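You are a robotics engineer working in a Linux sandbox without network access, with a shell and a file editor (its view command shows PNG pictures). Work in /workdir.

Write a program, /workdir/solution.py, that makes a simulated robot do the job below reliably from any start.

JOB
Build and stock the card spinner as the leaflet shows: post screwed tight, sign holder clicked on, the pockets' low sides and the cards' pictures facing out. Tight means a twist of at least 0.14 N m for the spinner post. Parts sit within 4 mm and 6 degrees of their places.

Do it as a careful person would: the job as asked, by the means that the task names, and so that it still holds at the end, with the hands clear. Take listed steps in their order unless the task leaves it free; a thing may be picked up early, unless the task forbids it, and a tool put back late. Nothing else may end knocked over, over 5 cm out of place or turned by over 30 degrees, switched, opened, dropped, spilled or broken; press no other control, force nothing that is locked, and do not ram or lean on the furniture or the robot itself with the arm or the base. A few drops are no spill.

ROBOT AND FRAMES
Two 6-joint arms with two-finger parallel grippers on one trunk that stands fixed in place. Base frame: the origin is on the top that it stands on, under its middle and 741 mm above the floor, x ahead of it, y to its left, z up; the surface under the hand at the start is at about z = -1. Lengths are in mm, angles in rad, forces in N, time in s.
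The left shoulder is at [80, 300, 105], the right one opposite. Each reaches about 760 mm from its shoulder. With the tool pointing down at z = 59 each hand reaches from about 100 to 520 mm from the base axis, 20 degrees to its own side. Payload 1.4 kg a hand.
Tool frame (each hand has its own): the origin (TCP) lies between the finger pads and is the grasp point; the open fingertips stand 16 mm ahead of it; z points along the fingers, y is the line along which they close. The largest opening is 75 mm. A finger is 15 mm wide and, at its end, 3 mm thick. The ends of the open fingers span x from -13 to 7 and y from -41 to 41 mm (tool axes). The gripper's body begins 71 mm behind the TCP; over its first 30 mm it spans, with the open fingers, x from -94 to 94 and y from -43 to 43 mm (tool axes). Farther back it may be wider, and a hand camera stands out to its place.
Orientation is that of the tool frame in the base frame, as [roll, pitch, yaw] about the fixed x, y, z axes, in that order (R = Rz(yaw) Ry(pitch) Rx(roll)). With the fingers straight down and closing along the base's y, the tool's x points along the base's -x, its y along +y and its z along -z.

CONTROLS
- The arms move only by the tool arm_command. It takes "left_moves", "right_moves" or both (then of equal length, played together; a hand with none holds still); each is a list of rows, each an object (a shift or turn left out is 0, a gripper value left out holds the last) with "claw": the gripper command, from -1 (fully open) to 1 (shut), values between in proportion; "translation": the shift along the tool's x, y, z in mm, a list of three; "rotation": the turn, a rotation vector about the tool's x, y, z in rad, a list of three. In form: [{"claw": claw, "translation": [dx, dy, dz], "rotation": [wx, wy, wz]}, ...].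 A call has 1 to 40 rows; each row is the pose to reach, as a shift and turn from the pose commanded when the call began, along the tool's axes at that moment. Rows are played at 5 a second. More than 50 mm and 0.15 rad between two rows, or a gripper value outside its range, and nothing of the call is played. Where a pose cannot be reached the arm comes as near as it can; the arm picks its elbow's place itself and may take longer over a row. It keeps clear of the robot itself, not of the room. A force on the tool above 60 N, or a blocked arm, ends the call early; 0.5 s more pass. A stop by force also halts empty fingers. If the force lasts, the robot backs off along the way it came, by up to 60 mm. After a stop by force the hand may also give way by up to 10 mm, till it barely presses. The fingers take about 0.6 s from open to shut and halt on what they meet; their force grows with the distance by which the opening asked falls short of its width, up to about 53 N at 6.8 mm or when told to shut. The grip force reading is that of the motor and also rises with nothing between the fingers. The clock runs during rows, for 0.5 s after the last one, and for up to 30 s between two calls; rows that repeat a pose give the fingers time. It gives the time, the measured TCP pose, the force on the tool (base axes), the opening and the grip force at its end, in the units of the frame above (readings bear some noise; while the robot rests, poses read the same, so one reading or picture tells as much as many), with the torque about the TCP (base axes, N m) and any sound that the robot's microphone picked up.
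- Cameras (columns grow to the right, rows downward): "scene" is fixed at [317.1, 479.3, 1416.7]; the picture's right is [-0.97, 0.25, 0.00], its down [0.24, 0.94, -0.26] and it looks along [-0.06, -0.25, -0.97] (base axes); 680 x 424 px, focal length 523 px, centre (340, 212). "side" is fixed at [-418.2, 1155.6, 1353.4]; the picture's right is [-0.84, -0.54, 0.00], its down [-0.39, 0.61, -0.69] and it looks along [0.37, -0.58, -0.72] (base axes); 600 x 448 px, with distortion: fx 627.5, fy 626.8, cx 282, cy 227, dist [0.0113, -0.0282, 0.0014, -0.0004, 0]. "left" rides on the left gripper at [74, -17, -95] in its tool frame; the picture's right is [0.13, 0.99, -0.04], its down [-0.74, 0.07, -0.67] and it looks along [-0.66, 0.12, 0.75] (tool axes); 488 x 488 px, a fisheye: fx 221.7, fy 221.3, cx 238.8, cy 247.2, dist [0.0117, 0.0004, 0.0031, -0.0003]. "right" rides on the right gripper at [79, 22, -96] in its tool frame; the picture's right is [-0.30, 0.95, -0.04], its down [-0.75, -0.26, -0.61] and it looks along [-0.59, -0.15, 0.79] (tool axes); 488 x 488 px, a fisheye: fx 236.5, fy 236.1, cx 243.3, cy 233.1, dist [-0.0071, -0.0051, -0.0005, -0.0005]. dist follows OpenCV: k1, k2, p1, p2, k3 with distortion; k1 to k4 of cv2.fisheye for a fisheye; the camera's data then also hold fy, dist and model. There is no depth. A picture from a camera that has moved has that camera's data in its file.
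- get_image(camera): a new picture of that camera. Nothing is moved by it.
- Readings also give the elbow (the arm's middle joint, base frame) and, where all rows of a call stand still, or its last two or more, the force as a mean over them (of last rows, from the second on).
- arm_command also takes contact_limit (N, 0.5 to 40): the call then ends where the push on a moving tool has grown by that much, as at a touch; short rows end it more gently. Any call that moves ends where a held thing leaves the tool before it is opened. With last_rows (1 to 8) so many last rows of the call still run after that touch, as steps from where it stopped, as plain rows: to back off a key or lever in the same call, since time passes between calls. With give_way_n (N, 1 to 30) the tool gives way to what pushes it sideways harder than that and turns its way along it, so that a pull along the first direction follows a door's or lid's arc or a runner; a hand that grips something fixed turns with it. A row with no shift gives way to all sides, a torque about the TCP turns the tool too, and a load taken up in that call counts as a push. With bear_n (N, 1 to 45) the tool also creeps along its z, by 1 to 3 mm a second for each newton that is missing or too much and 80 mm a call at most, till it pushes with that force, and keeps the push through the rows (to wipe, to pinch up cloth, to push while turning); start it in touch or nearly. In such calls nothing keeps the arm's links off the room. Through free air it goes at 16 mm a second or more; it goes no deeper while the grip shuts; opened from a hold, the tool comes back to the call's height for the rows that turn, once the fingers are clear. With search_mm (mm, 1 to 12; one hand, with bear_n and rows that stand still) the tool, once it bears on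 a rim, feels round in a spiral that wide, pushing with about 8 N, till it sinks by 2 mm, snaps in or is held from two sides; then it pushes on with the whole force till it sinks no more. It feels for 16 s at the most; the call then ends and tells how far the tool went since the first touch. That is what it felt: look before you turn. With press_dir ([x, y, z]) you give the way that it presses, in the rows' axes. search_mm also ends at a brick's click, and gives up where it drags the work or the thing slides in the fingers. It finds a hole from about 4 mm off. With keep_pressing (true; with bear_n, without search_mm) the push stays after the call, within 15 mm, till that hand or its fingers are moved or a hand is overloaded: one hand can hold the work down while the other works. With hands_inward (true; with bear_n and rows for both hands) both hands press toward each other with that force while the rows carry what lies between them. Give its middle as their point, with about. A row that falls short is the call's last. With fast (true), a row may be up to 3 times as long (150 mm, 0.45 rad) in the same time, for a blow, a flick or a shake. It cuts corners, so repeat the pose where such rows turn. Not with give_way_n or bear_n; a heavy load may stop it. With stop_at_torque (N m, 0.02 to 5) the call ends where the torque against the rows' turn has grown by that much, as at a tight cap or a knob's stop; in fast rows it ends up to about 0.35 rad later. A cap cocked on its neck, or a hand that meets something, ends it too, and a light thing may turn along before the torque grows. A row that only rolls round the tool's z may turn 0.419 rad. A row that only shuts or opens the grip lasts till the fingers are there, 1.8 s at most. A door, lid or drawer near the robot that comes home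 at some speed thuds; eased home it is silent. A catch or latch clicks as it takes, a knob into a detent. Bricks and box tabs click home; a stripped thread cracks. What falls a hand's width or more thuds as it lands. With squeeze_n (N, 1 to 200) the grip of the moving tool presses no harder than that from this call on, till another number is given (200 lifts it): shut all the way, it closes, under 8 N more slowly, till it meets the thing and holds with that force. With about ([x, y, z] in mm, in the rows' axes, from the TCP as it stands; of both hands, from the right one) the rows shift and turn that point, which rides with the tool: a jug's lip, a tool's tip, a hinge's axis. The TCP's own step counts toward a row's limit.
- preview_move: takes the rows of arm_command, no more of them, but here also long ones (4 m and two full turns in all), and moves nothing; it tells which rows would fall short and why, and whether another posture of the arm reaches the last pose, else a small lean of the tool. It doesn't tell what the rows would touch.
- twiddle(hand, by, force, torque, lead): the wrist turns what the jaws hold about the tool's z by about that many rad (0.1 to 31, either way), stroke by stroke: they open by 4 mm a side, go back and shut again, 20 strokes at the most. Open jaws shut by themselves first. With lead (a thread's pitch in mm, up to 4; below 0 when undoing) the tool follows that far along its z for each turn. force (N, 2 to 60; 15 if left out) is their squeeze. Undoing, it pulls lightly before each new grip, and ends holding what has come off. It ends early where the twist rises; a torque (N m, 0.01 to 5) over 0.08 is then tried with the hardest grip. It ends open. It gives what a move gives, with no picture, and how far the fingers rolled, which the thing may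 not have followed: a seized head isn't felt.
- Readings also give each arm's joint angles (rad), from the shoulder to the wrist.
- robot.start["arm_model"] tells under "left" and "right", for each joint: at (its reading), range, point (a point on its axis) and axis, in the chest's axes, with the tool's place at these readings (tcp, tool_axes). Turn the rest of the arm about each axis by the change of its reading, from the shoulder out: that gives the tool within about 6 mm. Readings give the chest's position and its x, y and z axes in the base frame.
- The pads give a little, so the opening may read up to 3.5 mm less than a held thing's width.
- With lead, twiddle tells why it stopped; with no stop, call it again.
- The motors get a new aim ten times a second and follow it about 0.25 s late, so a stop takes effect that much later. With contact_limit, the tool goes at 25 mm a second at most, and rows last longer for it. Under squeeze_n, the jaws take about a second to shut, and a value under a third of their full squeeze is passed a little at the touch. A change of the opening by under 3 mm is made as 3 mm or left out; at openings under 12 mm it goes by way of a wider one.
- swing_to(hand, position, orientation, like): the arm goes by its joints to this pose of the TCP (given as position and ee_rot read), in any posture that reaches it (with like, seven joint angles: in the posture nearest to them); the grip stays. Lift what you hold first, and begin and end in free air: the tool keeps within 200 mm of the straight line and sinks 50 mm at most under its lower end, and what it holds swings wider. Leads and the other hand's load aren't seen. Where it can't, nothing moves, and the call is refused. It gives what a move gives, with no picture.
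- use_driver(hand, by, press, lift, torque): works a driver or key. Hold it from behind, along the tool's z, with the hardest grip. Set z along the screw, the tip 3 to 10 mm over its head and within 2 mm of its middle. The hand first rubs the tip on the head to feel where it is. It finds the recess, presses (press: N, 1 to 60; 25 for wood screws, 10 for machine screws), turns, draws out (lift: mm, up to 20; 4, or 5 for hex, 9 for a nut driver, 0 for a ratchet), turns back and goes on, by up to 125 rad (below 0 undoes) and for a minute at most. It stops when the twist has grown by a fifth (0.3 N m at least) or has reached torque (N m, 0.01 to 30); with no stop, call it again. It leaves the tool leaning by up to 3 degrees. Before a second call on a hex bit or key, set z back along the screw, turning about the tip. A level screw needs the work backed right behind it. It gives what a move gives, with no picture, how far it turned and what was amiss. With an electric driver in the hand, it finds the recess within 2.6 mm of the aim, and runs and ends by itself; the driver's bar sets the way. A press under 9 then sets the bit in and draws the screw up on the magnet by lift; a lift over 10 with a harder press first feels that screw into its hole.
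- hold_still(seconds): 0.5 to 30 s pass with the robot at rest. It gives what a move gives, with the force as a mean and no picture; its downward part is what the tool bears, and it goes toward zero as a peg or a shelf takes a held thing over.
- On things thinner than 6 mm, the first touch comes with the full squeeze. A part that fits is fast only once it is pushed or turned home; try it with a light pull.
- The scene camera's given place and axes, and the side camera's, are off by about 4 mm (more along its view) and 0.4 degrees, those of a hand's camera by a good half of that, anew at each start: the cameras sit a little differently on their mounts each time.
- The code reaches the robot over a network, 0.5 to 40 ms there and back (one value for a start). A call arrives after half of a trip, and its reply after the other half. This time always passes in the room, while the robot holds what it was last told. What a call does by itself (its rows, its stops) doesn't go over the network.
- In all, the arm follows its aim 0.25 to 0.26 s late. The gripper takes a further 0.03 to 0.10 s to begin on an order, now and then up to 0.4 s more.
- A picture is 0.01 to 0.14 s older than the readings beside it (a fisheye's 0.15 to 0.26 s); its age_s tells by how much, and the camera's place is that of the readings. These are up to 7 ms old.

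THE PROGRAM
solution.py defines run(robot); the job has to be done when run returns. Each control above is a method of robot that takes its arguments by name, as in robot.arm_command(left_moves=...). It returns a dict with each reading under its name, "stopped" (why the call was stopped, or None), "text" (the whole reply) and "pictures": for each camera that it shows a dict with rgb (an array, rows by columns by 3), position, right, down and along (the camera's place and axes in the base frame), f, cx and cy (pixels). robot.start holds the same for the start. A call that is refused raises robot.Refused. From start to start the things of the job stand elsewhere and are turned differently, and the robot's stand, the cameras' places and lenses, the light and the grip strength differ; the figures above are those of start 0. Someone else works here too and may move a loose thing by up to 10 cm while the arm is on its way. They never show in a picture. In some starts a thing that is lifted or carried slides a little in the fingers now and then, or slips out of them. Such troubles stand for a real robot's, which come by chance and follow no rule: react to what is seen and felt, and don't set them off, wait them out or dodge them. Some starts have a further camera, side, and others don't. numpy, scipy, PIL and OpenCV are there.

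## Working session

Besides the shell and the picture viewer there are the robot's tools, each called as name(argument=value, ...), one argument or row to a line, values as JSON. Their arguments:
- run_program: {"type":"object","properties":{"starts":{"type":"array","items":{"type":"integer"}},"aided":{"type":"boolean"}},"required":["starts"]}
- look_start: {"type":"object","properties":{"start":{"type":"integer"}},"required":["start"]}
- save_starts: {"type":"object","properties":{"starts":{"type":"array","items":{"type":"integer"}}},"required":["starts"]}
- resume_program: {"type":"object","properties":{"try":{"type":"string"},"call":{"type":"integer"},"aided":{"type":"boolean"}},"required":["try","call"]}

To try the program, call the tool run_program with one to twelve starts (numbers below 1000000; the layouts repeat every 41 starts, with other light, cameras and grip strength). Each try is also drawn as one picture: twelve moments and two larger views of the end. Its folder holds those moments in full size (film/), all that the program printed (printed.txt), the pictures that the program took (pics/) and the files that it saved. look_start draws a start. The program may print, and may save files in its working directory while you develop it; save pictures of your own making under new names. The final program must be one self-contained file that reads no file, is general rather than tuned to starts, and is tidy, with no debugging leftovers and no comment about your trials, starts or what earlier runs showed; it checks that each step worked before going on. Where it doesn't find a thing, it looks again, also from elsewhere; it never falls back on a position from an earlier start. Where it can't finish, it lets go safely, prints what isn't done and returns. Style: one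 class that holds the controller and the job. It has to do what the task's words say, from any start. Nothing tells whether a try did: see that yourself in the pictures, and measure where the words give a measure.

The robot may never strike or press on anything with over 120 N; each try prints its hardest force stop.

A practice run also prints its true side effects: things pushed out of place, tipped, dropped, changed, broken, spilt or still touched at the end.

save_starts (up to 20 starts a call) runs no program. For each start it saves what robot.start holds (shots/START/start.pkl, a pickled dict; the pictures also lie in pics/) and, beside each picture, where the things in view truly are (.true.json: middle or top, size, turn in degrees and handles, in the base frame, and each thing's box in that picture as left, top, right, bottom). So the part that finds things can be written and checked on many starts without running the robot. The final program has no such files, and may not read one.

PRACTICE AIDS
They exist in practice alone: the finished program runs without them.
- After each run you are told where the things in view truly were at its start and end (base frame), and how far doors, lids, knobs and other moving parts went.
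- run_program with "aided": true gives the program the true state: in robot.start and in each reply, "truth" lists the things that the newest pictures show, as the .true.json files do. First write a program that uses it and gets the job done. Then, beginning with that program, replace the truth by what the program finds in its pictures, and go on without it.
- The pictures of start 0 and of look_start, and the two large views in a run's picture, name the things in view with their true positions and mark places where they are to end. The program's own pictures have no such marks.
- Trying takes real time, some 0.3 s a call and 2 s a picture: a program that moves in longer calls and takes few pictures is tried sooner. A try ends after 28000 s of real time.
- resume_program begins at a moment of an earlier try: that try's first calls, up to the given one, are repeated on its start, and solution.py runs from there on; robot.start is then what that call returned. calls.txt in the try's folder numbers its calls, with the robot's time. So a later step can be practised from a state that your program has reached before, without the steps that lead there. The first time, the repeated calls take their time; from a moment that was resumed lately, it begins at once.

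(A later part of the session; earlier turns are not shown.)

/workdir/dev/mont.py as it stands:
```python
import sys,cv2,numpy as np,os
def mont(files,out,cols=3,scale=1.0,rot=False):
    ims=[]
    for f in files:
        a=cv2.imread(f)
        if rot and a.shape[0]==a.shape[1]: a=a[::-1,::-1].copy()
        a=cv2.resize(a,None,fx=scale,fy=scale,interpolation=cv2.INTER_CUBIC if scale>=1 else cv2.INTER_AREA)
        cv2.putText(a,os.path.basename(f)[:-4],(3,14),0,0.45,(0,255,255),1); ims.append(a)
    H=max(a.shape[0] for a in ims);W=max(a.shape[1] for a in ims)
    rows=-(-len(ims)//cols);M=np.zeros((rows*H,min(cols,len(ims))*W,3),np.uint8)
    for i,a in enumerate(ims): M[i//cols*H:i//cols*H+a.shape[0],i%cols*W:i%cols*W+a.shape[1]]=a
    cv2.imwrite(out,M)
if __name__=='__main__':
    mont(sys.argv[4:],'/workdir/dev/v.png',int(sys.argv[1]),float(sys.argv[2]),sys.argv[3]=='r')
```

run_program(
  starts=[0,41,82],
)

```text
start 0: the program ran to its end; ended at 96 s after 110 calls; force stops 0; side effects: none; picture: runs/006_start0/film.png
truly, at the start (base frame, mm): thrust bearing middle [223.0, 329.0, 13.0], turned -27.0 degrees; spinner turntable middle [300.0, 475.0, 27.0], turned 118.0 degrees; oval sign middle [396.0, 327.0, 40.0], turned 86.0 degrees; card pocket middle [241.0, -55.0, 42.0], turned 90.0 degrees; sleeved greeting middle [245.0, -168.0, 75.0], turned -90.0 degrees; card pocket middle [287.0, -55.0, 42.0], turned 90.0 degrees; sleeved greeting middle [291.0, -168.0, 75.0], turned -90.0 degrees; card pocket middle [334.0, -55.0, 42.0], turned 90.0 degrees; sleeved greeting middle [338.0, -168.0, 75.0], turned -90.0 degrees; card pocket middle [380.0, -55.0, 42.0], turned 89.0 degrees; sleeved greeting middle [384.0, -168.0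, 75.0], turned -90.0 degrees; card pocket middle [427.0, -55.0, 42.0], turned 90.0 degrees; sleeved greeting middle [431.0, -168.0, 75.0], turned -90.0 degrees; spinner post middle [331.0, 315.0, 66.0], turned 41.0 degrees; sign holder middle [279.0, 331.0, 22.0], turned 70.0 degrees; spinner foot middle [379.0, 178.0, 42.0], turned -99.0 degrees
truly, at the end (base frame, mm): thrust bearing middle [223.0, 329.0, 13.0], turned -27.0 degrees; spinner turntable middle [300.0, 475.0, 27.0], turned 118.0 degrees; oval sign middle [396.0, 327.0, 40.0], turned 86.0 degrees; card pocket middle [241.0, -55.0, 42.0], turned 90.0 degrees; sleeved greeting middle [245.0, -168.0, 75.0], turned -90.0 degrees; card pocket middle [287.0, -55.0, 42.0], turned 90.0 degrees; sleeved greeting middle [291.0, -168.0, 75.0], turned -90.0 degrees; card pocket middle [334.0, -55.0, 42.0], turned 90.0 degrees; sleeved greeting middle [335.0, -168.0, 75.0], turned -90.0 degrees; card pocket middle [380.0, -55.0, 42.0], turned 89.0 degrees; sleeved greeting middle [384.0, -168.0, 75.0], turned -90.0 degrees; card pocket middle [427.0, -55.0, 42.0], turned 90.0 degrees; sleeved greeting middle [431.0, -168.0, 75.0], turned -90.0 degrees; spinner post middle [331.0, 315.0, 66.0], turned 41.0 degrees; sign holder middle [279.0, 331.0, 22.0], turned 70.0 degrees; pocket rack middle [334.0, -110.0, 14.0], turned -90.0 degrees
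  1.3  0.6] [ 0.2 -0.2  0.3] F [-0.1, 0.7, 0.5] T [-0.02, -0.02, 0.0] gap 75.0 0.1  t 63.7
l go [270.  20. 130.] err [0.4 0.4 0.8] [-0.2 -0.1  0.2] F [-0.8, 1.3, -0.4] T [-0.01, -0.01, 0.04] gap 75.0 0.1  t 65.4
UNREACHABLE [260. -50. 120.] 3 3
l go [200. -50. 130.] err [-0.4  0.3 -1.8] [ 0.3  0.3 -0.2] F [0.4, 0.4, -0.5] T [-0.03, 0.0, 0.0] gap 75.0 0.0  t 68.3
l go [170. -50.  60.] err [ 0.3 -3.9 -1.9] [ 0.2  0.4 -0.3] F [0.5, -1.9, 0.7] T [0.02, 0.04, -0.05] gap 75.0 0.0  t 69.9
l go [170.   0.  60.] err [ 0.   0.8 -1.6] [ 0.3 -0.3  0.1] F [-0.3, -1.8, 0.2] T [0.0, -0.01, 0.03] gap 75.0 0.0  t 71.8
l go [200.  40.  60.] err [ 0.3  0.8 -0.2] [0.4 0.  0.2] F [-0.1, -0.7, 0.5] T [0.03, -0.02, 0.0] gap 75.0 0.0  t 73.7
l go [262.  50.  60.] err [0.5 1.  0.8] [ 0.1 -0.2  0.1] F [-0.5, -0.2, 0.0] T [0.01, 0.02, 0.0] gap 75.0 0.0  t 75.7
l go [262.  50. 160.] err [-0.8  2.4 -2.7] [-0.1  0.2  0. ] F [-0.2, -0.1, -1.3] T [-0.01, -0.03, 0.01] gap 75.0 0.0  t 77.6
l go [300. 300. 180.] err [-3.2  2.4 -2.3] [ 0.2 -0.1  0.4] F [-1.0, -1.1, 0.3] T [-0.02, -0.01, 0.06] gap 75.0 0.0  t 80.3
r go [ 360. -296.  180.] err [0.  0.8 0. ] [0.1 0.  0.1] F [2.6, -0.8, 1.1] T [0.0, -0.01, 0.07] gap 75.0 0.1  t 81.9
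r go [ 300. -250.  170.] err [1.5 0.8 0.7] [-0.1 -0.3 -0.4] F [1.6, 0.1, -0.2] T [-0.01, -0.02, -0.01] gap 75.0 0.2  t 84.6
r go [ 300. -270.   90.] err [-0.3 -0.2  1.1] [-0.2 -0.1  0. ] F [-0.2, 0.3, 0.5] T [-0.02, 0.06, 0.01] gap 75.0 0.1  t 86.1
r go [ 330. -270.   90.] err [0.  0.1 0.3] [ 0.1 -0.3 -0. ] F [-0.9, -0.7, 0.0] T [0.02, 0.01, -0.02] gap 75.0 0.0  t 88.1
r go [ 220. -270.   90.] err [1.  2.2 0.1] [0.4 0.1 0.2] F [1.1, 0.0, -0.1] T [0.02, 0.0, 0.02] gap 75.0 0.1  t 91.0
r go [ 180. -230.   80.] err [ 22.3 -22.3   5.9] [ 0.4  0.1 14.5] F [3.0, -1.5, 1.2] T [0.05, 0.05, 0.03] gap 75.0 0.0  t 91.9 right hand out of reach, approached as far as the arm can: row 2 (row 2: the arm would meet the robot's body; short by 4.0 mm and 0.035 rad)
r go [ 180. -170.   80.] err [ 22.1 -82.3   5.7] [ 0.4  0.  34.5] F [0.5, -0.8, -0.3] T [0.03, 0.04, 0.05] gap 75.0 0.1  t 92.7 right hand out of reach, approached as far as the arm can: row 1 (row 1: the arm would meet the robot's body; short by 20.0 mm and 0.122 rad)
r go [ 180. -170.  170.] err [ 23.3 -81.8   4.8] [ 0.5 -0.2 34.4] F [-1.0, -0.3, -0.7] T [0.03, -0.03, -0.03] gap 75.0 0.0  t 94.4
r go [ 260. -170.  175.] err [  6.5 -39.8   5.8] [ 0.3  0.4 34.5] F [-0.5, 0.2, -0.5] T [-0.01, 0.01, 0.01] gap 75.0 0.1  t 95.9

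start 41: the program ran to its end; ended at 99 s after 110 calls; force stops 0; side effects: none; picture: runs/006_start41/film.png
truly, at the start (base frame, mm): thrust bearing middle [223.0, 329.0, 13.0], turned -27.0 degrees; spinner turntable middle [300.0, 475.0, 27.0], turned 118.0 degrees; oval sign middle [396.0, 327.0, 40.0], turned 86.0 degrees; card pocket middle [241.0, -55.0, 42.0], turned 90.0 degrees; sleeved greeting middle [245.0, -168.0, 75.0], turned -90.0 degrees; card pocket middle [287.0, -55.0, 42.0], turned 90.0 degrees; sleeved greeting middle [291.0, -168.0, 75.0], turned -90.0 degrees; card pocket middle [334.0, -55.0, 42.0], turned 90.0 degrees; sleeved greeting middle [338.0, -168.0, 75.0], turned -90.0 degrees; card pocket middle [380.0, -55.0, 42.0], turned 89.0 degrees; sleeved greeting middle [384.0, -168.0, 75.0], turned -90.0 degrees; card pocket middle [427.0, -55.0, 42.0], turned 90.0 degrees; sleeved greeting middle [431.0, -168.0, 75.0], turned -90.0 degrees; spinner post middle [331.0, 315.0, 66.0], turned 41.0 degrees; sign holder middle [279.0, 331.0, 22.0], turned 70.0 degrees; spinner foot middle [379.0, 178.0, 42.0], turned -99.0 degrees
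truly, at the end (base frame, mm): thrust bearing middle [223.0, 329.0, 13.0], turned -27.0 degrees; spinner turntable middle [300.0, 475.0, 27.0], turned 118.0 degrees; oval sign middle [396.0, 327.0, 40.0], turned 86.0 degrees; card pocket middle [241.0, -55.0, 42.0], turned 90.0 degrees; sleeved greeting middle [245.0, -168.0, 75.0], turned -90.0 degrees; card pocket middle [287.0, -55.0, 42.0], turned 90.0 degrees; sleeved greeting middle [291.0, -168.0, 75.0], turned -90.0 degrees; card pocket middle [334.0, -55.0, 42.0], turned 90.0 degrees; sleeved greeting middle [334.0, -168.0, 75.0], turned -90.0 degrees; card pocket middle [380.0, -55.0, 42.0], turned 89.0 degrees; sleeved greeting middle [384.0, -168.0, 75.0], turned -90.0 degrees; card pocket middle [427.0, -55.0, 42.0], turned 90.0 degrees; sleeved greeting middle [431.0, -168.0, 75.0], turned -90.0 degrees; spinner post middle [331.0, 315.0, 66.0], turned 41.0 degrees; sign holder middle [279.0, 331.0, 22.0], turned 70.0 degrees; pocket rack middle [334.0, -110.0, 14.0], turned -90.0 degrees
] [ 0.1 -0.3  0.4] F [-2.0, 2.2, -1.4] T [-0.03, -0.03, 0.05] gap 75.0 0.0  t 65.6
l go [270.  20. 130.] err [-0.5  1.  -0.1] [-0.1 -0.1  0.2] F [-0.3, 1.2, -0.9] T [0.03, -0.05, -0.01] gap 75.0 0.1  t 67.4
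UNREACHABLE [260. -50. 120.] 3 3
l go [200. -50. 130.] err [-1.  -0.4 -1.9] [ 0.3  0.1 -0. ] F [1.1, -0.2, -0.3] T [-0.01, -0.03, 0.0] gap 75.0 0.1  t 70.4
l go [170. -50.  60.] err [-0.2 -0.4 -0.8] [ 0.3  0.4 -0.1] F [0.1, -0.2, 0.8] T [0.01, 0.01, 0.0] gap 75.0 0.1  t 72.0
l go [170.   0.  60.] err [ 1.1 -0.4 -1.6] [ 0.2 -0.2 -0. ] F [-0.3, -0.7, 0.7] T [0.01, -0.01, -0.02] gap 75.0 0.0  t 74.0
l go [200.  40.  60.] err [-0.9 -0.2 -0.9] [0.3 0.1 0.2] F [0.3, -0.7, 0.4] T [0.0, -0.02, -0.01] gap 75.0 0.0  t 76.0
l go [262.  50.  60.] err [-0.7  0.4 -0.5] [-0.1 -0.1  0.2] F [-1.0, 0.2, -0.3] T [-0.03, -0.04, 0.03] gap 75.0 0.1  t 77.9
l go [262.  50. 160.] err [-0.4  1.7 -1.8] [ 0.   0.2 -0.3] F [-0.1, 1.1, -0.2] T [0.0, 0.01, -0.02] gap 75.0 0.0  t 79.9
l go [300. 300. 180.] err [-2.  -0.7 -2.3] [0.2 0.1 0.7] F [-0.8, -0.3, -0.9] T [0.0, -0.03, 0.02] gap 75.0 0.0  t 82.7
r go [ 360. -296.  180.] err [ 0.1 -0.1  1. ] [0.5 0.2 0.1] F [0.4, -0.4, -1.0] T [0.02, 0.03, 0.0] gap 75.0 0.1  t 84.3
r go [ 300. -250.  170.] err [ 1.7 -1.  -0.7] [-0.  -0.1 -0.3] F [1.6, -0.4, 0.6] T [0.0, 0.0, -0.02] gap 75.0 0.0  t 87.1
r go [ 300. -270.   90.] err [0.  0.7 1.2] [-0.2  0.1 -0.2] F [-0.2, 0.9, 0.5] T [-0.01, 0.0, 0.0] gap 75.0 0.0  t 88.6
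r go [ 330. -270.   90.] err [-0.1  1.4  0.3] [ 0.1 -0.5 -0.3] F [-0.6, 0.1, -0.6] T [0.0, 0.01, 0.0] gap 75.0 0.1  t 90.6
r go [ 220. -270.   90.] err [ 3.5  1.  -0.5] [ 0.4 -0.1  0.3] F [1.2, 0.2, 0.3] T [0.04, -0.02, 0.02] gap 75.0 0.0  t 93.6
r go [ 180. -230.   80.] err [ 22.8 -22.5   5.9] [ 0.4  0.2 14.3] F [1.1, -0.9, 0.3] T [0.01, 0.04, 0.07] gap 75.0 0.0  t 94.6 right hand out of reach, approached as far as the arm can: row 2 (row 2: the arm would meet the robot's body; short by 4.0 mm and 0.035 rad)
r go [ 180. -170.   80.] err [ 22.8 -82.5   6. ] [ 0.5  0.1 34.3] F [0.1, -0.8, 0.6] T [-0.01, 0.02, -0.01] gap 75.0 0.2  t 95.4 right hand out of reach, approached as far as the arm can: row 1 (row 1: the arm would meet the robot's body; short by 20.0 mm and 0.122 rad)
r go [ 180. -170.  170.] err [ 22.6 -80.5   3. ] [ 0.6 -0.2 34.4] F [-0.2, 0.2, -0.4] T [0.03, -0.02, 0.04] gap 75.0 0.0  t 97.2
r go [ 260. -170.  175.] err [  4.9 -34.8   3.8] [ 0.4  0.5 34.3] F [-0.8, -1.4, -0.7] T [-0.04, 0.03, 0.0] gap 75.0 0.1  t 98.8

start 82: the program ran to its end; ended at 98 s after 110 calls; force stops 0; side effects: none; picture: runs/006_start82/film.png
truly, at the start (base frame, mm): thrust bearing middle [223.0, 329.0, 13.0], turned -27.0 degrees; spinner turntable middle [300.0, 475.0, 27.0], turned 118.0 degrees; oval sign middle [396.0, 327.0, 40.0], turned 86.0 degrees; card pocket middle [241.0, -55.0, 42.0], turned 90.0 degrees; sleeved greeting middle [245.0, -168.0, 75.0], turned -90.0 degrees; card pocket middle [287.0, -55.0, 42.0], turned 90.0 degrees; sleeved greeting middle [291.0, -168.0, 75.0], turned -90.0 degrees; card pocket middle [334.0, -55.0, 42.0], turned 90.0 degrees; sleeved greeting middle [338.0, -168.0, 75.0], turned -90.0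 degrees; card pocket middle [380.0, -55.0, 42.0], turned 90.0 degrees; sleeved greeting middle [384.0, -168.0, 75.0], turned -90.0 degrees; card pocket middle [427.0, -55.0, 42.0], turned 90.0 degrees; sleeved greeting middle [431.0, -168.0, 75.0], turned -90.0 degrees; spinner post middle [331.0, 315.0, 66.0], turned 41.0 degrees; sign holder middle [279.0, 331.0, 22.0], turned 70.0 degrees; spinner foot middle [379.0, 178.0, 42.0], turned -99.0 degrees
truly, at the end (base frame, mm): thrust bearing middle [223.0, 329.0, 13.0], turned -27.0 degrees; spinner turntable middle [300.0, 475.0, 27.0], turned 118.0 degrees; oval sign middle [396.0, 327.0, 40.0], turned 86.0 degrees; card pocket middle [241.0, -55.0, 42.0], turned 90.0 degrees; sleeved greeting middle [245.0, -168.0, 75.0], turned -90.0 degrees; card pocket middle [287.0, -55.0, 42.0], turned 90.0 degrees; sleeved greeting middle [291.0, -168.0, 75.0], turned -90.0 degrees; card pocket middle [334.0, -55.0, 42.0], turned 90.0 degrees; sleeved greeting middle [338.0, -168.0, 75.0], turned -90.0 degrees; card pocket middle [380.0, -55.0, 42.0], turned 90.0 degrees; sleeved greeting middle [384.0, -168.0, 75.0], turned -90.0 degrees; card pocket middle [427.0, -55.0, 42.0], turned 90.0 degrees; sleeved greeting middle [431.0, -168.0, 75.0], turned -90.0 degrees; spinner post middle [331.0, 315.0, 66.0], turned 41.0 degrees; sign holder middle [279.0, 331.0, 22.0], turned 70.0 degrees; pocket rack middle [334.0, -110.0, 14.0], turned -90.0 degrees
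4 -0.8] [ 0.1 -0.4  0.4] F [-0.6, 0.5, 0.1] T [-0.02, 0.01, 0.0] gap 75.0 0.0  t 64.8
l go [270.  20. 130.] err [1.2 0.9 1.2] [-0.2 -0.3  0.4] F [-0.3, 1.5, -1.1] T [0.0, -0.01, 0.03] gap 75.0 0.0  t 66.6
UNREACHABLE [260. -50. 120.] 3 3
l go [200. -50. 130.] err [ 0.4  0.5 -2.3] [ 0.4  0.2 -0.1] F [0.6, -2.3, 0.8] T [0.02, 0.03, 0.0] gap 75.0 0.1  t 69.6
l go [170. -50.  60.] err [-0.9 -0.5 -0.8] [ 0.3  0.4 -0.3] F [0.2, -1.8, 0.7] T [-0.02, -0.01, 0.02] gap 75.0 0.0  t 71.1
l go [170.   0.  60.] err [ 0.4 -0.4  0.1] [ 0.2 -0.3  0.1] F [-0.1, -1.6, 0.3] T [0.01, 0.0, 0.0] gap 75.0 0.1  t 73.1
l go [200.  40.  60.] err [-0.4  0.5 -0.8] [ 0.3 -0.3  0.5] F [0.5, -0.6, 1.4] T [0.0, -0.01, 0.0] gap 75.0 0.0  t 75.0
l go [262.  50.  60.] err [-0.9  1.  -0.1] [ 0.2 -0.2  0.1] F [0.0, -0.5, 0.2] T [0.03, -0.02, 0.04] gap 75.0 0.0  t 77.0
l go [262.  50. 160.] err [ 0.1 -0.8 -0.8] [-0.2  0.1 -0.1] F [0.2, -0.6, -0.2] T [-0.01, -0.04, 0.03] gap 75.0 0.2  t 79.0
l go [300. 300. 180.] err [-0.1  0.5  0.2] [ 0.1 -0.1  0.3] F [-0.2, 0.0, -0.7] T [0.0, 0.02, 0.0] gap 75.0 0.0  t 81.7
r go [ 360. -296.  180.] err [ 0.4 -0.5 -0.9] [0.1 0.3 0.1] F [1.0, -0.1, 0.1] T [0.02, -0.03, 0.0] gap 75.0 0.1  t 83.3
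r go [ 300. -250.  170.] err [ 1.7 -1.3 -0.3] [-0.3 -0.3 -0.4] F [0.3, 0.4, 1.1] T [-0.02, 0.01, 0.01] gap 75.0 0.0  t 86.1
r go [ 300. -270.   90.] err [-0.5  0.   1.8] [-0.2  0.1 -0.2] F [-0.1, 0.8, 0.4] T [-0.01, 0.01, -0.03] gap 75.0 0.1  t 87.6
r go [ 330. -270.   90.] err [ 0.7  0.8 -0.3] [ 0.1 -0.2 -0.1] F [-0.4, 0.9, -0.5] T [0.01, 0.03, 0.01] gap 75.0 0.0  t 89.6
r go [ 220. -270.   90.] err [2.3 1.1 0.8] [ 0.2 -0.3  0.1] F [0.1, -0.3, 1.0] T [-0.01, 0.0, 0.02] gap 75.0 0.0  t 92.5
r go [ 180. -230.   80.] err [ 22.9 -22.2   7.2] [ 0.1 -0.  14.2] F [-2.6, -1.7, -1.1] T [0.02, 0.06, 0.05] gap 75.0 0.0  t 93.5 right hand out of reach, approached as far as the arm can: row 2 (row 2: the arm would meet the robot's body; short by 4.0 mm and 0.035 rad)
r go [ 180. -170.   80.] err [ 22.7 -82.3   7.1] [ 0.1  0.  34.1] F [0.3, -0.4, 0.2] T [0.01, 0.04, 0.0] gap 75.0 0.0  t 94.3 right hand out of reach, approached as far as the arm can: row 1 (row 1: the arm would meet the robot's body; short by 20.0 mm and 0.122 rad)
r go [ 180. -170.  170.] err [ 22.5 -82.    4.2] [ 0.1 -0.2 34.1] F [-0.8, -0.5, -1.0] T [0.03, -0.02, 0.02] gap 75.0 0.1  t 96.0
r go [ 260. -170.  175.] err [  6.2 -38.6   5.4] [ 0.1  0.4 34.1] F [-0.5, -0.8, -0.4] T [0.0, 0.01, 0.01] gap 75.0 0.1  t 97.6
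```

```bash
cd /workdir; ls -ld --time-style=full-iso runs/*; cut -c1-200 runs/*_start0/printed.txt
```

```text
drwxr-xr-x 3 agent agent 4096 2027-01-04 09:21:44.347055459 +0000 runs/002_start1
drwxr-xr-x 4 agent agent 4096 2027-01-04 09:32:29.791079049 +0000 runs/005_start38
drwxr-xr-x 4 agent agent 4096 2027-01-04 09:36:51.355088609 +0000 runs/006_start0
drwxr-xr-x 4 agent agent 4096 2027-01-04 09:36:53.367088683 +0000 runs/006_start41
drwxr-xr-x 4 agent agent 4096 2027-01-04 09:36:53.751088697 +0000 runs/006_start82
{'left': (array([ 74.069, -15.646, -95.078]), array([[ 0.132, -0.743, -0.656],
       [ 0.99 ,  0.072,  0.118],
       [-0.04 , -0.665,  0.746]])), 'right': (array([ 79.016,  21.694, -96.273]), array([[-0.299, -0.75 , -0.59 ],
       [ 0.954, -0.257, -0.156],
       [-0.035, -0.609,  0.792]]))}
l go [380. 296. 150.] err [0.9 0.  0.7] [-0.1  0.1 -0.2] F [2.0, 0.9, -0.1] T [-0.02, -0.02, -0.03] gap 75.0 0.1  t 0.9
l swing [360. 296. 190.] err [ 0.7 -0.1  0.1] [-0.3 -0.1 -0.2] F [1.6, -0.5, 2.9] T [0.03, 0.01, 0.0] gap 75.0 0.0  t 1.8
l go [360. 296. 190.] err [ 0.7 -0.1  0.1] [-0.2  0.  -0.2] F [-0.2, 0.1, 0.6] T [-0.02, 0.02, 0.03] gap 75.0 0.1  t 3.1
l go [362. 296. 190.] err [-1.   0.3 -0.3] [-0.2  0.1 -0.2] F [-1.3, -0.7, -0.1] T [-0.01, -0.03, 0.01] gap 75.0 0.0  t 3.9
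    dq [ 3.564 -3.069  3.501 -0.051 -3.805  3.958]
l go [364. 296. 190.] err [-1.1  0.1  0.1] [-0.2  0.1 -0.2] F [-2.0, 0.4, -1.5] T [-0.02, -0.05, 0.02] gap 75.0 0.1  t 4.6
    dq [ 1.472 -1.725  1.471  1.635 -3.778  3.871]
l go [366. 296. 190.] err [-0.9  0.1 -0.3] [-0.2  0.2 -0.2] F [-1.1, 0.6, -0.6] T [0.0, 0.01, 0.02] gap 75.0 0.0  t 5.3
    dq [ 1.382 -0.399  0.524  3.257 -3.751  3.784]
l go [368. 296. 190.] err [-1.2  0.4 -0.5] [-0.2  0.2 -0.2] F [-1.3, -0.5, -1.4] T [-0.01, 0.01, -0.01] gap 75.0 0.0  t 6.0
    dq [ 3.293 -1.093  3.66   2.815 -3.725  3.699]
l go [366. 296. 190.] err [ 0.4  0.3 -0.5] [-0.2  0.3 -0.2] F [0.2, -0.6, 0.0] T [-0.01, 0.01, 0.0] gap 75.0 0.1  t 6.7
    dq [ 3.382  4.601 -2.476  3.257 -3.751  3.784]
l go [364. 296. 190.] err [ 2.4  0.2 -0.5] [-0.2  0.3 -0.2] F [-0.1, -0.4, -0.5] T [0.0, -0.02, 0.02] gap 75.0 0.1  t 7.4
    dq [  3.472  12.275 -10.529   3.635  -3.778   3.871]
l go [362. 296. 190.] err [ 2.7 -0.2  0.3] [-0.2  0.1 -0.2] F [2.0, -0.1, 0.7] T [0.03, 0.0, 0.0] gap 75.0 0.0  t 8.2
    dq [  1.564  12.931 -13.499   3.949  -3.805   3.958]
l go [360. 296. 190.] err [ 2.2 -0.1  0. ] [-0.2  0.2 -0.2] F [1.8, -0.4, 0.7] T [0.03, 0.02, 0.01] gap 75.0 0.1  t 8.9
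    dq [  1.656  11.57  -12.387   4.198  -3.832   4.046]
l go [360. 298. 190.] err [2.2 0.4 0.2] [-0.1  0.2  0. ] F [2.8, -2.6, 1.9] T [0.03, 0.02, 0.06] gap 75.0 0.0  t 9.6
    dq [  1.828  11.654 -12.475   4.222  -3.814   3.523]
l go [360. 300. 190.] err [ 1.5 -1.  -0.3] [-0.1  0.2  0. ] F [0.4, -0.2, 0.1] T [0.02, -0.01, 0.0] gap 75.0 0.1  t 10.3
    dq [-2.    10.682 -9.505  4.23   0.204 -3.   ]
l go [360. 302. 190.] err [ 0.8 -0.1 -0.4] [0.  0.3 0.1] F [0.5, 0.0, 0.3] T [0.0, 0.02, 0.0] gap 75.0 0.1  t 11.0
    dq [-1.828  6.654 -5.475  4.222  2.222 -1.523]
l go [360. 304. 190.] err [ 0.8  0.2 -0.8] [0.1 0.4 0.1] F [0.2, -0.5, 0.7] T [0.04, 0.03, -0.02] gap 75.0 0.1  t 11.7
    dq [ 0.344  8.57  -5.387  4.198  2.239 -3.046]
l go [360. 302. 190.] err [ 0.8  1.1 -0.6] [ 0.2  0.4 -0. ] F [-1.4, 0.2, -2.6] T [-0.01, 0.0, -0.01] gap 75.0 0.2  t 12.4
    dq [ 2.172  8.654 -5.475  4.222  2.222  3.477]
l go [360. 300. 190.] err [ 0.7  1.5 -0.8] [ 0.1  0.4 -0.1] F [-0.2, 0.2, -0.5] T [0.01, 0.02, -0.01] gap 75.0 0.0  t 13.2
    dq [ 3.     8.682 -5.505  4.23   0.204  5.   ]
l go [360. 298. 190.] err [ 0.7  1.4 -0.8] [-0.   0.4 -0.1] F [-0.9, 0.7, -0.9] T [-0.04, -0.02, -0.07] gap 75.0 0.0  t 13.9
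    dq [ 4.828  8.654 -5.475  4.222  0.186  6.523]
l go [360. 296. 190.] err [ 0.8  1.8 -0.7] [-0.1  0.4 -0.2] F [0.8, -0.2, -0.2] T [0.01, -0.04, -0.05] gap 75.0 0.0  t 14.6
    dq [ 6.656  8.57  -5.387  4.198 -3.832 10.046]
l go [360. 294. 190.] err [ 1.1  1.7 -0.9] [-0.2  0.4 -0.2] F [-2.4, 0.5, -1.9] T [0.01, -0.04, 0.05] gap 75.0 0.1  t 15.3
    dq [ 8.483  8.43  -5.24   4.158 -5.849  9.568]
l go [360. 292. 190.] err [ 0.7  1.2 -0.8] [-0.3  0.4 -0.2] F [-0.1, 0.0, 0.0] T [0.01, -0.03, -0.02] gap 75.0 0.0  t 16.0
    dq [ 8.307  8.235 -5.035  4.103 -7.865  9.088]
l go [360. 292. 192.] err [ 0.   0.3 -1.9] [-0.3  0.4 -0.2] F [-0.8, 0.5, -1.2] T [-0.03, -0.02, -0.01] gap 75.0 0.0  t 16.8
    dq [ 4.307  6.209  1.254  0.838 -7.865  7.088]
l go [360. 292. 194.] err [ 0.3  0.3 -3. ] [-0.3  0.4 -0.2] F [-0.3, -1.0, -1.1] T [-0.02, -0.02, -0.03] gap 75.0 0.0  t 17.5
    dq [ 4.307  4.114  6.639 -3.451 -7.865  7.088]
l go [360. 292. 196.] err [ 0.   0.3 -2. ] [-0.3  0.2 -0.2] F [-0.9, 0.7, -0.9] T [-0.02, -0.01, -0.06] gap 75.0 0.1  t 18.2
    dq [ 4.307  1.949  6.12  -4.767 -7.865  7.088]
l go [360. 292. 198.] err [ 0.2  0.3 -1.4] [-0.3  0.1 -0.2] F [-0.2, -0.4, -0.9] T [-0.04, -0.02, -0.01] gap 75.0 0.1  t 18.9
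    dq [ 4.307 -0.288  6.7   -5.111 -7.865  7.088]
l go [360. 292. 196.] err [0.3 0.3 0.4] [-0.3  0.  -0.2] F [2.5, 0.1, 1.9] T [-0.02, 0.07, -0.02] gap 75.0 0.0  t 19.6
    dq [ 4.307  1.949 -1.88   1.233 -7.865  7.088]
l go [360. 292. 194.] err [0.1 0.4 0.1] [-0.3  0.2 -0.2] F [0.8, -0.2, 1.8] T [-0.03, -0.01, -0.02] gap 75.0 0.1  t 20.3
    dq [ 4.307  4.114 -4.361  3.549 -7.865  7.088]
l go [360. 292. 192.] err [-0.1  0.2 -0.1] [-0.3  0.4 -0.2] F [1.2, -0.1, 0.9] T [-0.03, 0.04, -0.02] gap 75.0 0.0  t 21.1
    dq [ 4.307  6.209 -5.746  5.838 -7.865  7.088]
l go [360. 292. 190.] err [-0.6 -0.9 -1. ] [-0.4  0.5 -0.2] F [0.0, 0.4, 0.6] T [-0.06, -0.02, -0.02] gap 75.0 0.0  t 21.8
    dq [ 1.307  6.235 -4.035  6.103 -7.865  3.088]
l go [360. 292. 188.] err [-0.2 -0.7 -1. ] [-0.4  0.6 -0.2] F [0.7, 0.8, 1.1] T [0.01, 0.05, -0.03] gap 75.0 0.2  t 22.5
    dq [ 1.307  8.191 -5.231  7.343 -7.865  3.088]
l go [360. 292. 186.] err [ 0.4 -0.9 -1.1] [-0.4  0.5 -0.2] F [1.4, -1.4, 2.4] T [0.01, 0.02, -0.01] gap 75.0 0.1  t 23.2
    dq [ 1.307 10.079 -6.337  6.56  -7.865  3.088]
l go [360. 292. 184.] err [-0.3  0.2  0.1] [-0.4  0.5 -0. ] F [2.8, -0.3, 2.7] T [-0.02, 0.03, 0.02] gap 75.0 0.0  t 23.9
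    dq [ 4.307  6.9   -7.353  9.755 -7.865  3.088]
l go [360. 292. 182.] err [-0.1 -0.4 -0.3] [-0.4  0.6 -0.2] F [0.8, 0.0, -0.1] T [0.0, 0.03, 0.0] gap 75.0 0.0  t 24.6
    dq [ 3.307  8.654 -7.282  8.93  -7.865  3.088]
l go [360. 292. 180.] err [-0.7 -0.3 -0.3] [-0.4  0.4 -0.2] F [2.3, 0.0, 2.1] T [-0.04, 0.05, 0.01] gap 75.0 0.0  t 25.4
    dq [ 4.307  3.341 -3.124  6.085 -7.865  3.088]
l go [360. 296. 165.] err [-2.  -0.5  0.5] [0.  0.1 0. ] F [-0.2, 0.1, -0.7] T [0.02, -0.01, 0.0] gap 75.0 0.1  t 26.5
l go [300. 330. 160.] err [ 1.3 -0.9  0.9] [-0.1 -0.   0.4] F [1.2, 0.1, 0.8] T [-0.02, -0.03, 0.03] gap 75.0 0.1  t 28.0
l go [230. 330. 150.] err [ 1.6 -0.2  0.7] [-0.  -0.2  0.4] F [1.4, -0.5, 1.0] T [0.01, 0.0, 0.0] gap 75.0 0.1  t 29.5
l go [230. 330.  70.] err [-0.2  1.6  3.2] [-0.  -0.1  0.3] F [0.1, -0.2, 1.0] T [-0.03, 0.0, -0.02] gap 75.0 0.0  t 31.1
l go [270. 331.  80.] err [-1.1  1.9 -0.4] [-0.  -0.   0.1] F [-1.9, 0.3, -1.2] T [-0.02, -0.02, 0.0] gap 75.0 0.1  t 32.4
l go [270. 331. 160.] err [ 0.5  0.2 -2.4] [0.3 0.6 0.1] F [-0.8, -0.3, -0.3] T [0.03, 0.0, -0.01] gap 75.0 0.1  t 33.9
l go [330. 475. 140.] err [-0.7 -2.7  0.5] [ 0.1 -0.4 -0.4] F [-0.6, -1.4, -0.7] T [0.03, 0.0, -0.02] gap 75.0 0.1  t 36.1
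l go [300. 475.  80.] err [ 2.4 -1.5 -1.5] [-0.2  0.1 -0. ] F [1.2, 1.0, 1.2] T [-0.02, -0.02, 0.0] gap 75.0 0.0  t 37.6
l go [250. 440.  60.] err [0.9 1.4 0.4] [0.4 0.3 0.1] F [0.1, 0.2, -0.6] T [0.04, 0.01, 0.03] gap 75.0 0.0  t 39.1
l go [340. 400.  90.] err [ 0.   0.2 -0.3] [-0.2 -0.4  0.3] F [-1.6, -0.6, -0.3] T [0.01, -0.01, 0.0] gap 75.0 0.0  t 42.6
l go [340. 400. 160.] err [ 0.   1.7 -1.7] [0.4 0.5 0.2] F [-0.6, -0.7, -0.5] T [0.0, -0.03, 0.02] gap 75.0 0.1  t 44.2
l go [340. 200. 165.] err [ 0.4 -0.8  0.4] [-0.2  0.4 -0.3] F [-2.8, 2.2, -2.5] T [-0.02, 0.07, -0.05] gap 75.0 0.1  t 46.5
l go [379. 178. 120.] err [0.4 1.4 0.1] [-0.3 -0.1 -0.1] F [-0.4, 1.2, -0.3] T [0.0, -0.03, -0.01] gap 75.0 0.0  t 48.0
l go [330. 190. 100.] err [ 2.1 -1.7 -0.2] [-0.3  0.1 -0.2] F [0.9, -1.0, 1.4] T [-0.02, 0.02, -0.03] gap 75.0 0.1  t 49.6
l go [330. 190.  50.] err [ 1.5 -0.5  1.9] [-0.4 -0.1 -0. ] F [-1.0, -0.3, 0.6] T [0.01, 0.06, 0.0] gap 75.0 0.0  t 50.9
l go [280. 200.  50.] err [ 2.5 -1.2 -1.2] [-0.2  0.1 -0.5] F [1.2, -0.3, 1.0] T [-0.03, 0.01, -0.03] gap 75.0 0.0  t 52.2
l go [290. 240.  60.] err [-1.1 -1.  -0.1] [-0.1 -0.  -0.4] F [-0.9, 0.3, -0.3] T [-0.04, 0.02, -0.03] gap 75.0 0.0  t 55.0
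l go [290. 240. 110.] err [-1.2 -1.4 -2.3] [-0.1  0.3 -0.3] F [0.2, 0.8, -0.5] T [-0.02, -0.01, -0.02] gap 75.0 0.1  t 56.3
l go [250. 240.  50.] err [ 0.4  0.7 -1. ] [ 0.1 -0.   0. ] F [-0.4, 1.2, 0.4] T [0.01, 0.03, 0.0] gap 75.0 0.1  t 58.2
l go [250. 200. 100.] err [-0.6  1.1 -0.8] [ 0.1 -0.2  0.1] F [-0.7, -0.3, -0.5] T [-0.03, -0.01, -0.02] gap 75.0 0.1  t 61.4
l go [250. 100. 100.] err [-0.1  1.3  0.6] [ 0.2 -0.2  0.3] F [-0.1, 0.7, 0.5] T [-0.02, -0.02, 0.0] gap 75.0 0.1  t 63.7
l go [270.  20. 130.] err [0.4 0.4 0.8] [-0.2 -0.1  0.2] F [-0.8, 1.3, -0.4] T [-0.01, -0.01, 0.04] gap 75.0 0.1  t 65.4
UNREACHABLE [260. -50. 120.] 3 3
l go [200. -50. 130.] err [-0.4  0.3 -1.8] [ 0.3  0.3 -0.2] F [0.4, 0.4, -0.5] T [-0.03, 0.0, 0.0] gap 75.0 0.0  t 68.3
l go [170. -50.  60.] err [ 0.3 -3.9 -1.9] [ 0.2  0.4 -0.3] F [0.5, -1.9, 0.7] T [0.02, 0.04, -0.05] gap 75.0 0.0  t 69.9
l go [170.   0.  60.] err [ 0.   0.8 -1.6] [ 0.3 -0.3  0.1] F [-0.3, -1.8, 0.2] T [0.0, -0.01, 0.03] gap 75.0 0.0  t 71.8
l go [200.  40.  60.] err [ 0.3  0.8 -0.2] [0.4 0.  0.2] F [-0.1, -0.7, 0.5] T [0.03, -0.02, 0.0] gap 75.0 0.0  t 73.7
l go [262.  50.  60.] err [0.5 1.  0.8] [ 0.1 -0.2  0.1] F [-0.5, -0.2, 0.0] T [0.01, 0.02, 0.0] gap 75.0 0.0  t 75.7
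l go [262.  50. 160.] err [-0.8  2.4 -2.7] [-0.1  0.2  0. ] F [-0.2, -0.1, -1.3] T [-0.01, -0.03, 0.01] gap 75.0 0.0  t 77.6
l go [300. 300. 180.] err [-3.2  2.4 -2.3] [ 0.2 -0.1  0.4] F [-1.0, -1.1, 0.3] T [-0.02, -0.01, 0.06] gap 75.0 0.0  t 80.3
r go [ 360. -296.  180.] err [0.  0.8 0. ] [0.1 0.  0.1] F [2.6, -0.8, 1.1] T [0.0, -0.01, 0.07] gap 75.0 0.1  t 81.9
r go [ 300. -250.  170.] err [1.5 0.8 0.7] [-0.1 -0.3 -0.4] F [1.6, 0.1, -0.2] T [-0.01, -0.02, -0.01] gap 75.0 0.2  t 84.6
r go [ 300. -270.   90.] err [-0.3 -0.2  1.1] [-0.2 -0.1  0. ] F [-0.2, 0.3, 0.5] T [-0.02, 0.06, 0.01] gap 75.0 0.1  t 86.1
r go [ 330. -270.   90.] err [0.  0.1 0.3] [ 0.1 -0.3 -0. ] F [-0.9, -0.7, 0.0] T [0.02, 0.01, -0.02] gap 75.0 0.0  t 88.1
r go [ 220. -270.   90.] err [1.  2.2 0.1] [0.4 0.1 0.2] F [1.1, 0.0, -0.1] T [0.02, 0.0, 0.02] gap 75.0 0.1  t 91.0
r go [ 180. -230.   80.] err [ 22.3 -22.3   5.9] [ 0.4  0.1 14.5] F [3.0, -1.5, 1.2] T [0.05, 0.05, 0.03] gap 75.0 0.0  t 91.9 right hand out of reach, approached as far as the arm can: row 2 (row 2: 
r go [ 180. -170.   80.] err [ 22.1 -82.3   5.7] [ 0.4  0.  34.5] F [0.5, -0.8, -0.3] T [0.03, 0.04, 0.05] gap 75.0 0.1  t 92.7 right hand out of reach, approached as far as the arm can: row 1 (row 1:
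r go [ 180. -170.  170.] err [ 23.3 -81.8   4.8] [ 0.5 -0.2 34.4] F [-1.0, -0.3, -0.7] T [0.03, -0.03, -0.03] gap 75.0 0.0  t 94.4
r go [ 260. -170.  175.] err [  6.5 -39.8   5.8] [ 0.3  0.4 34.5] F [-0.5, 0.2, -0.5] T [-0.01, 0.01, 0.01] gap 75.0 0.1  t 95.9
```

```bash
cd /workdir; F=($(ls runs/006_start41/pics/*left.png)); python3 dev/mont.py 4 1 r ${F[@]:3:12}; cp dev/v.png dev/v1.png;  python3 dev/mont.py 4 1 r ${F[@]:15:4} ${F[@]:21:6} $(ls runs/006_start41/pics/*right.png | sed -n 3,8p)
```

```text
(no output)
```

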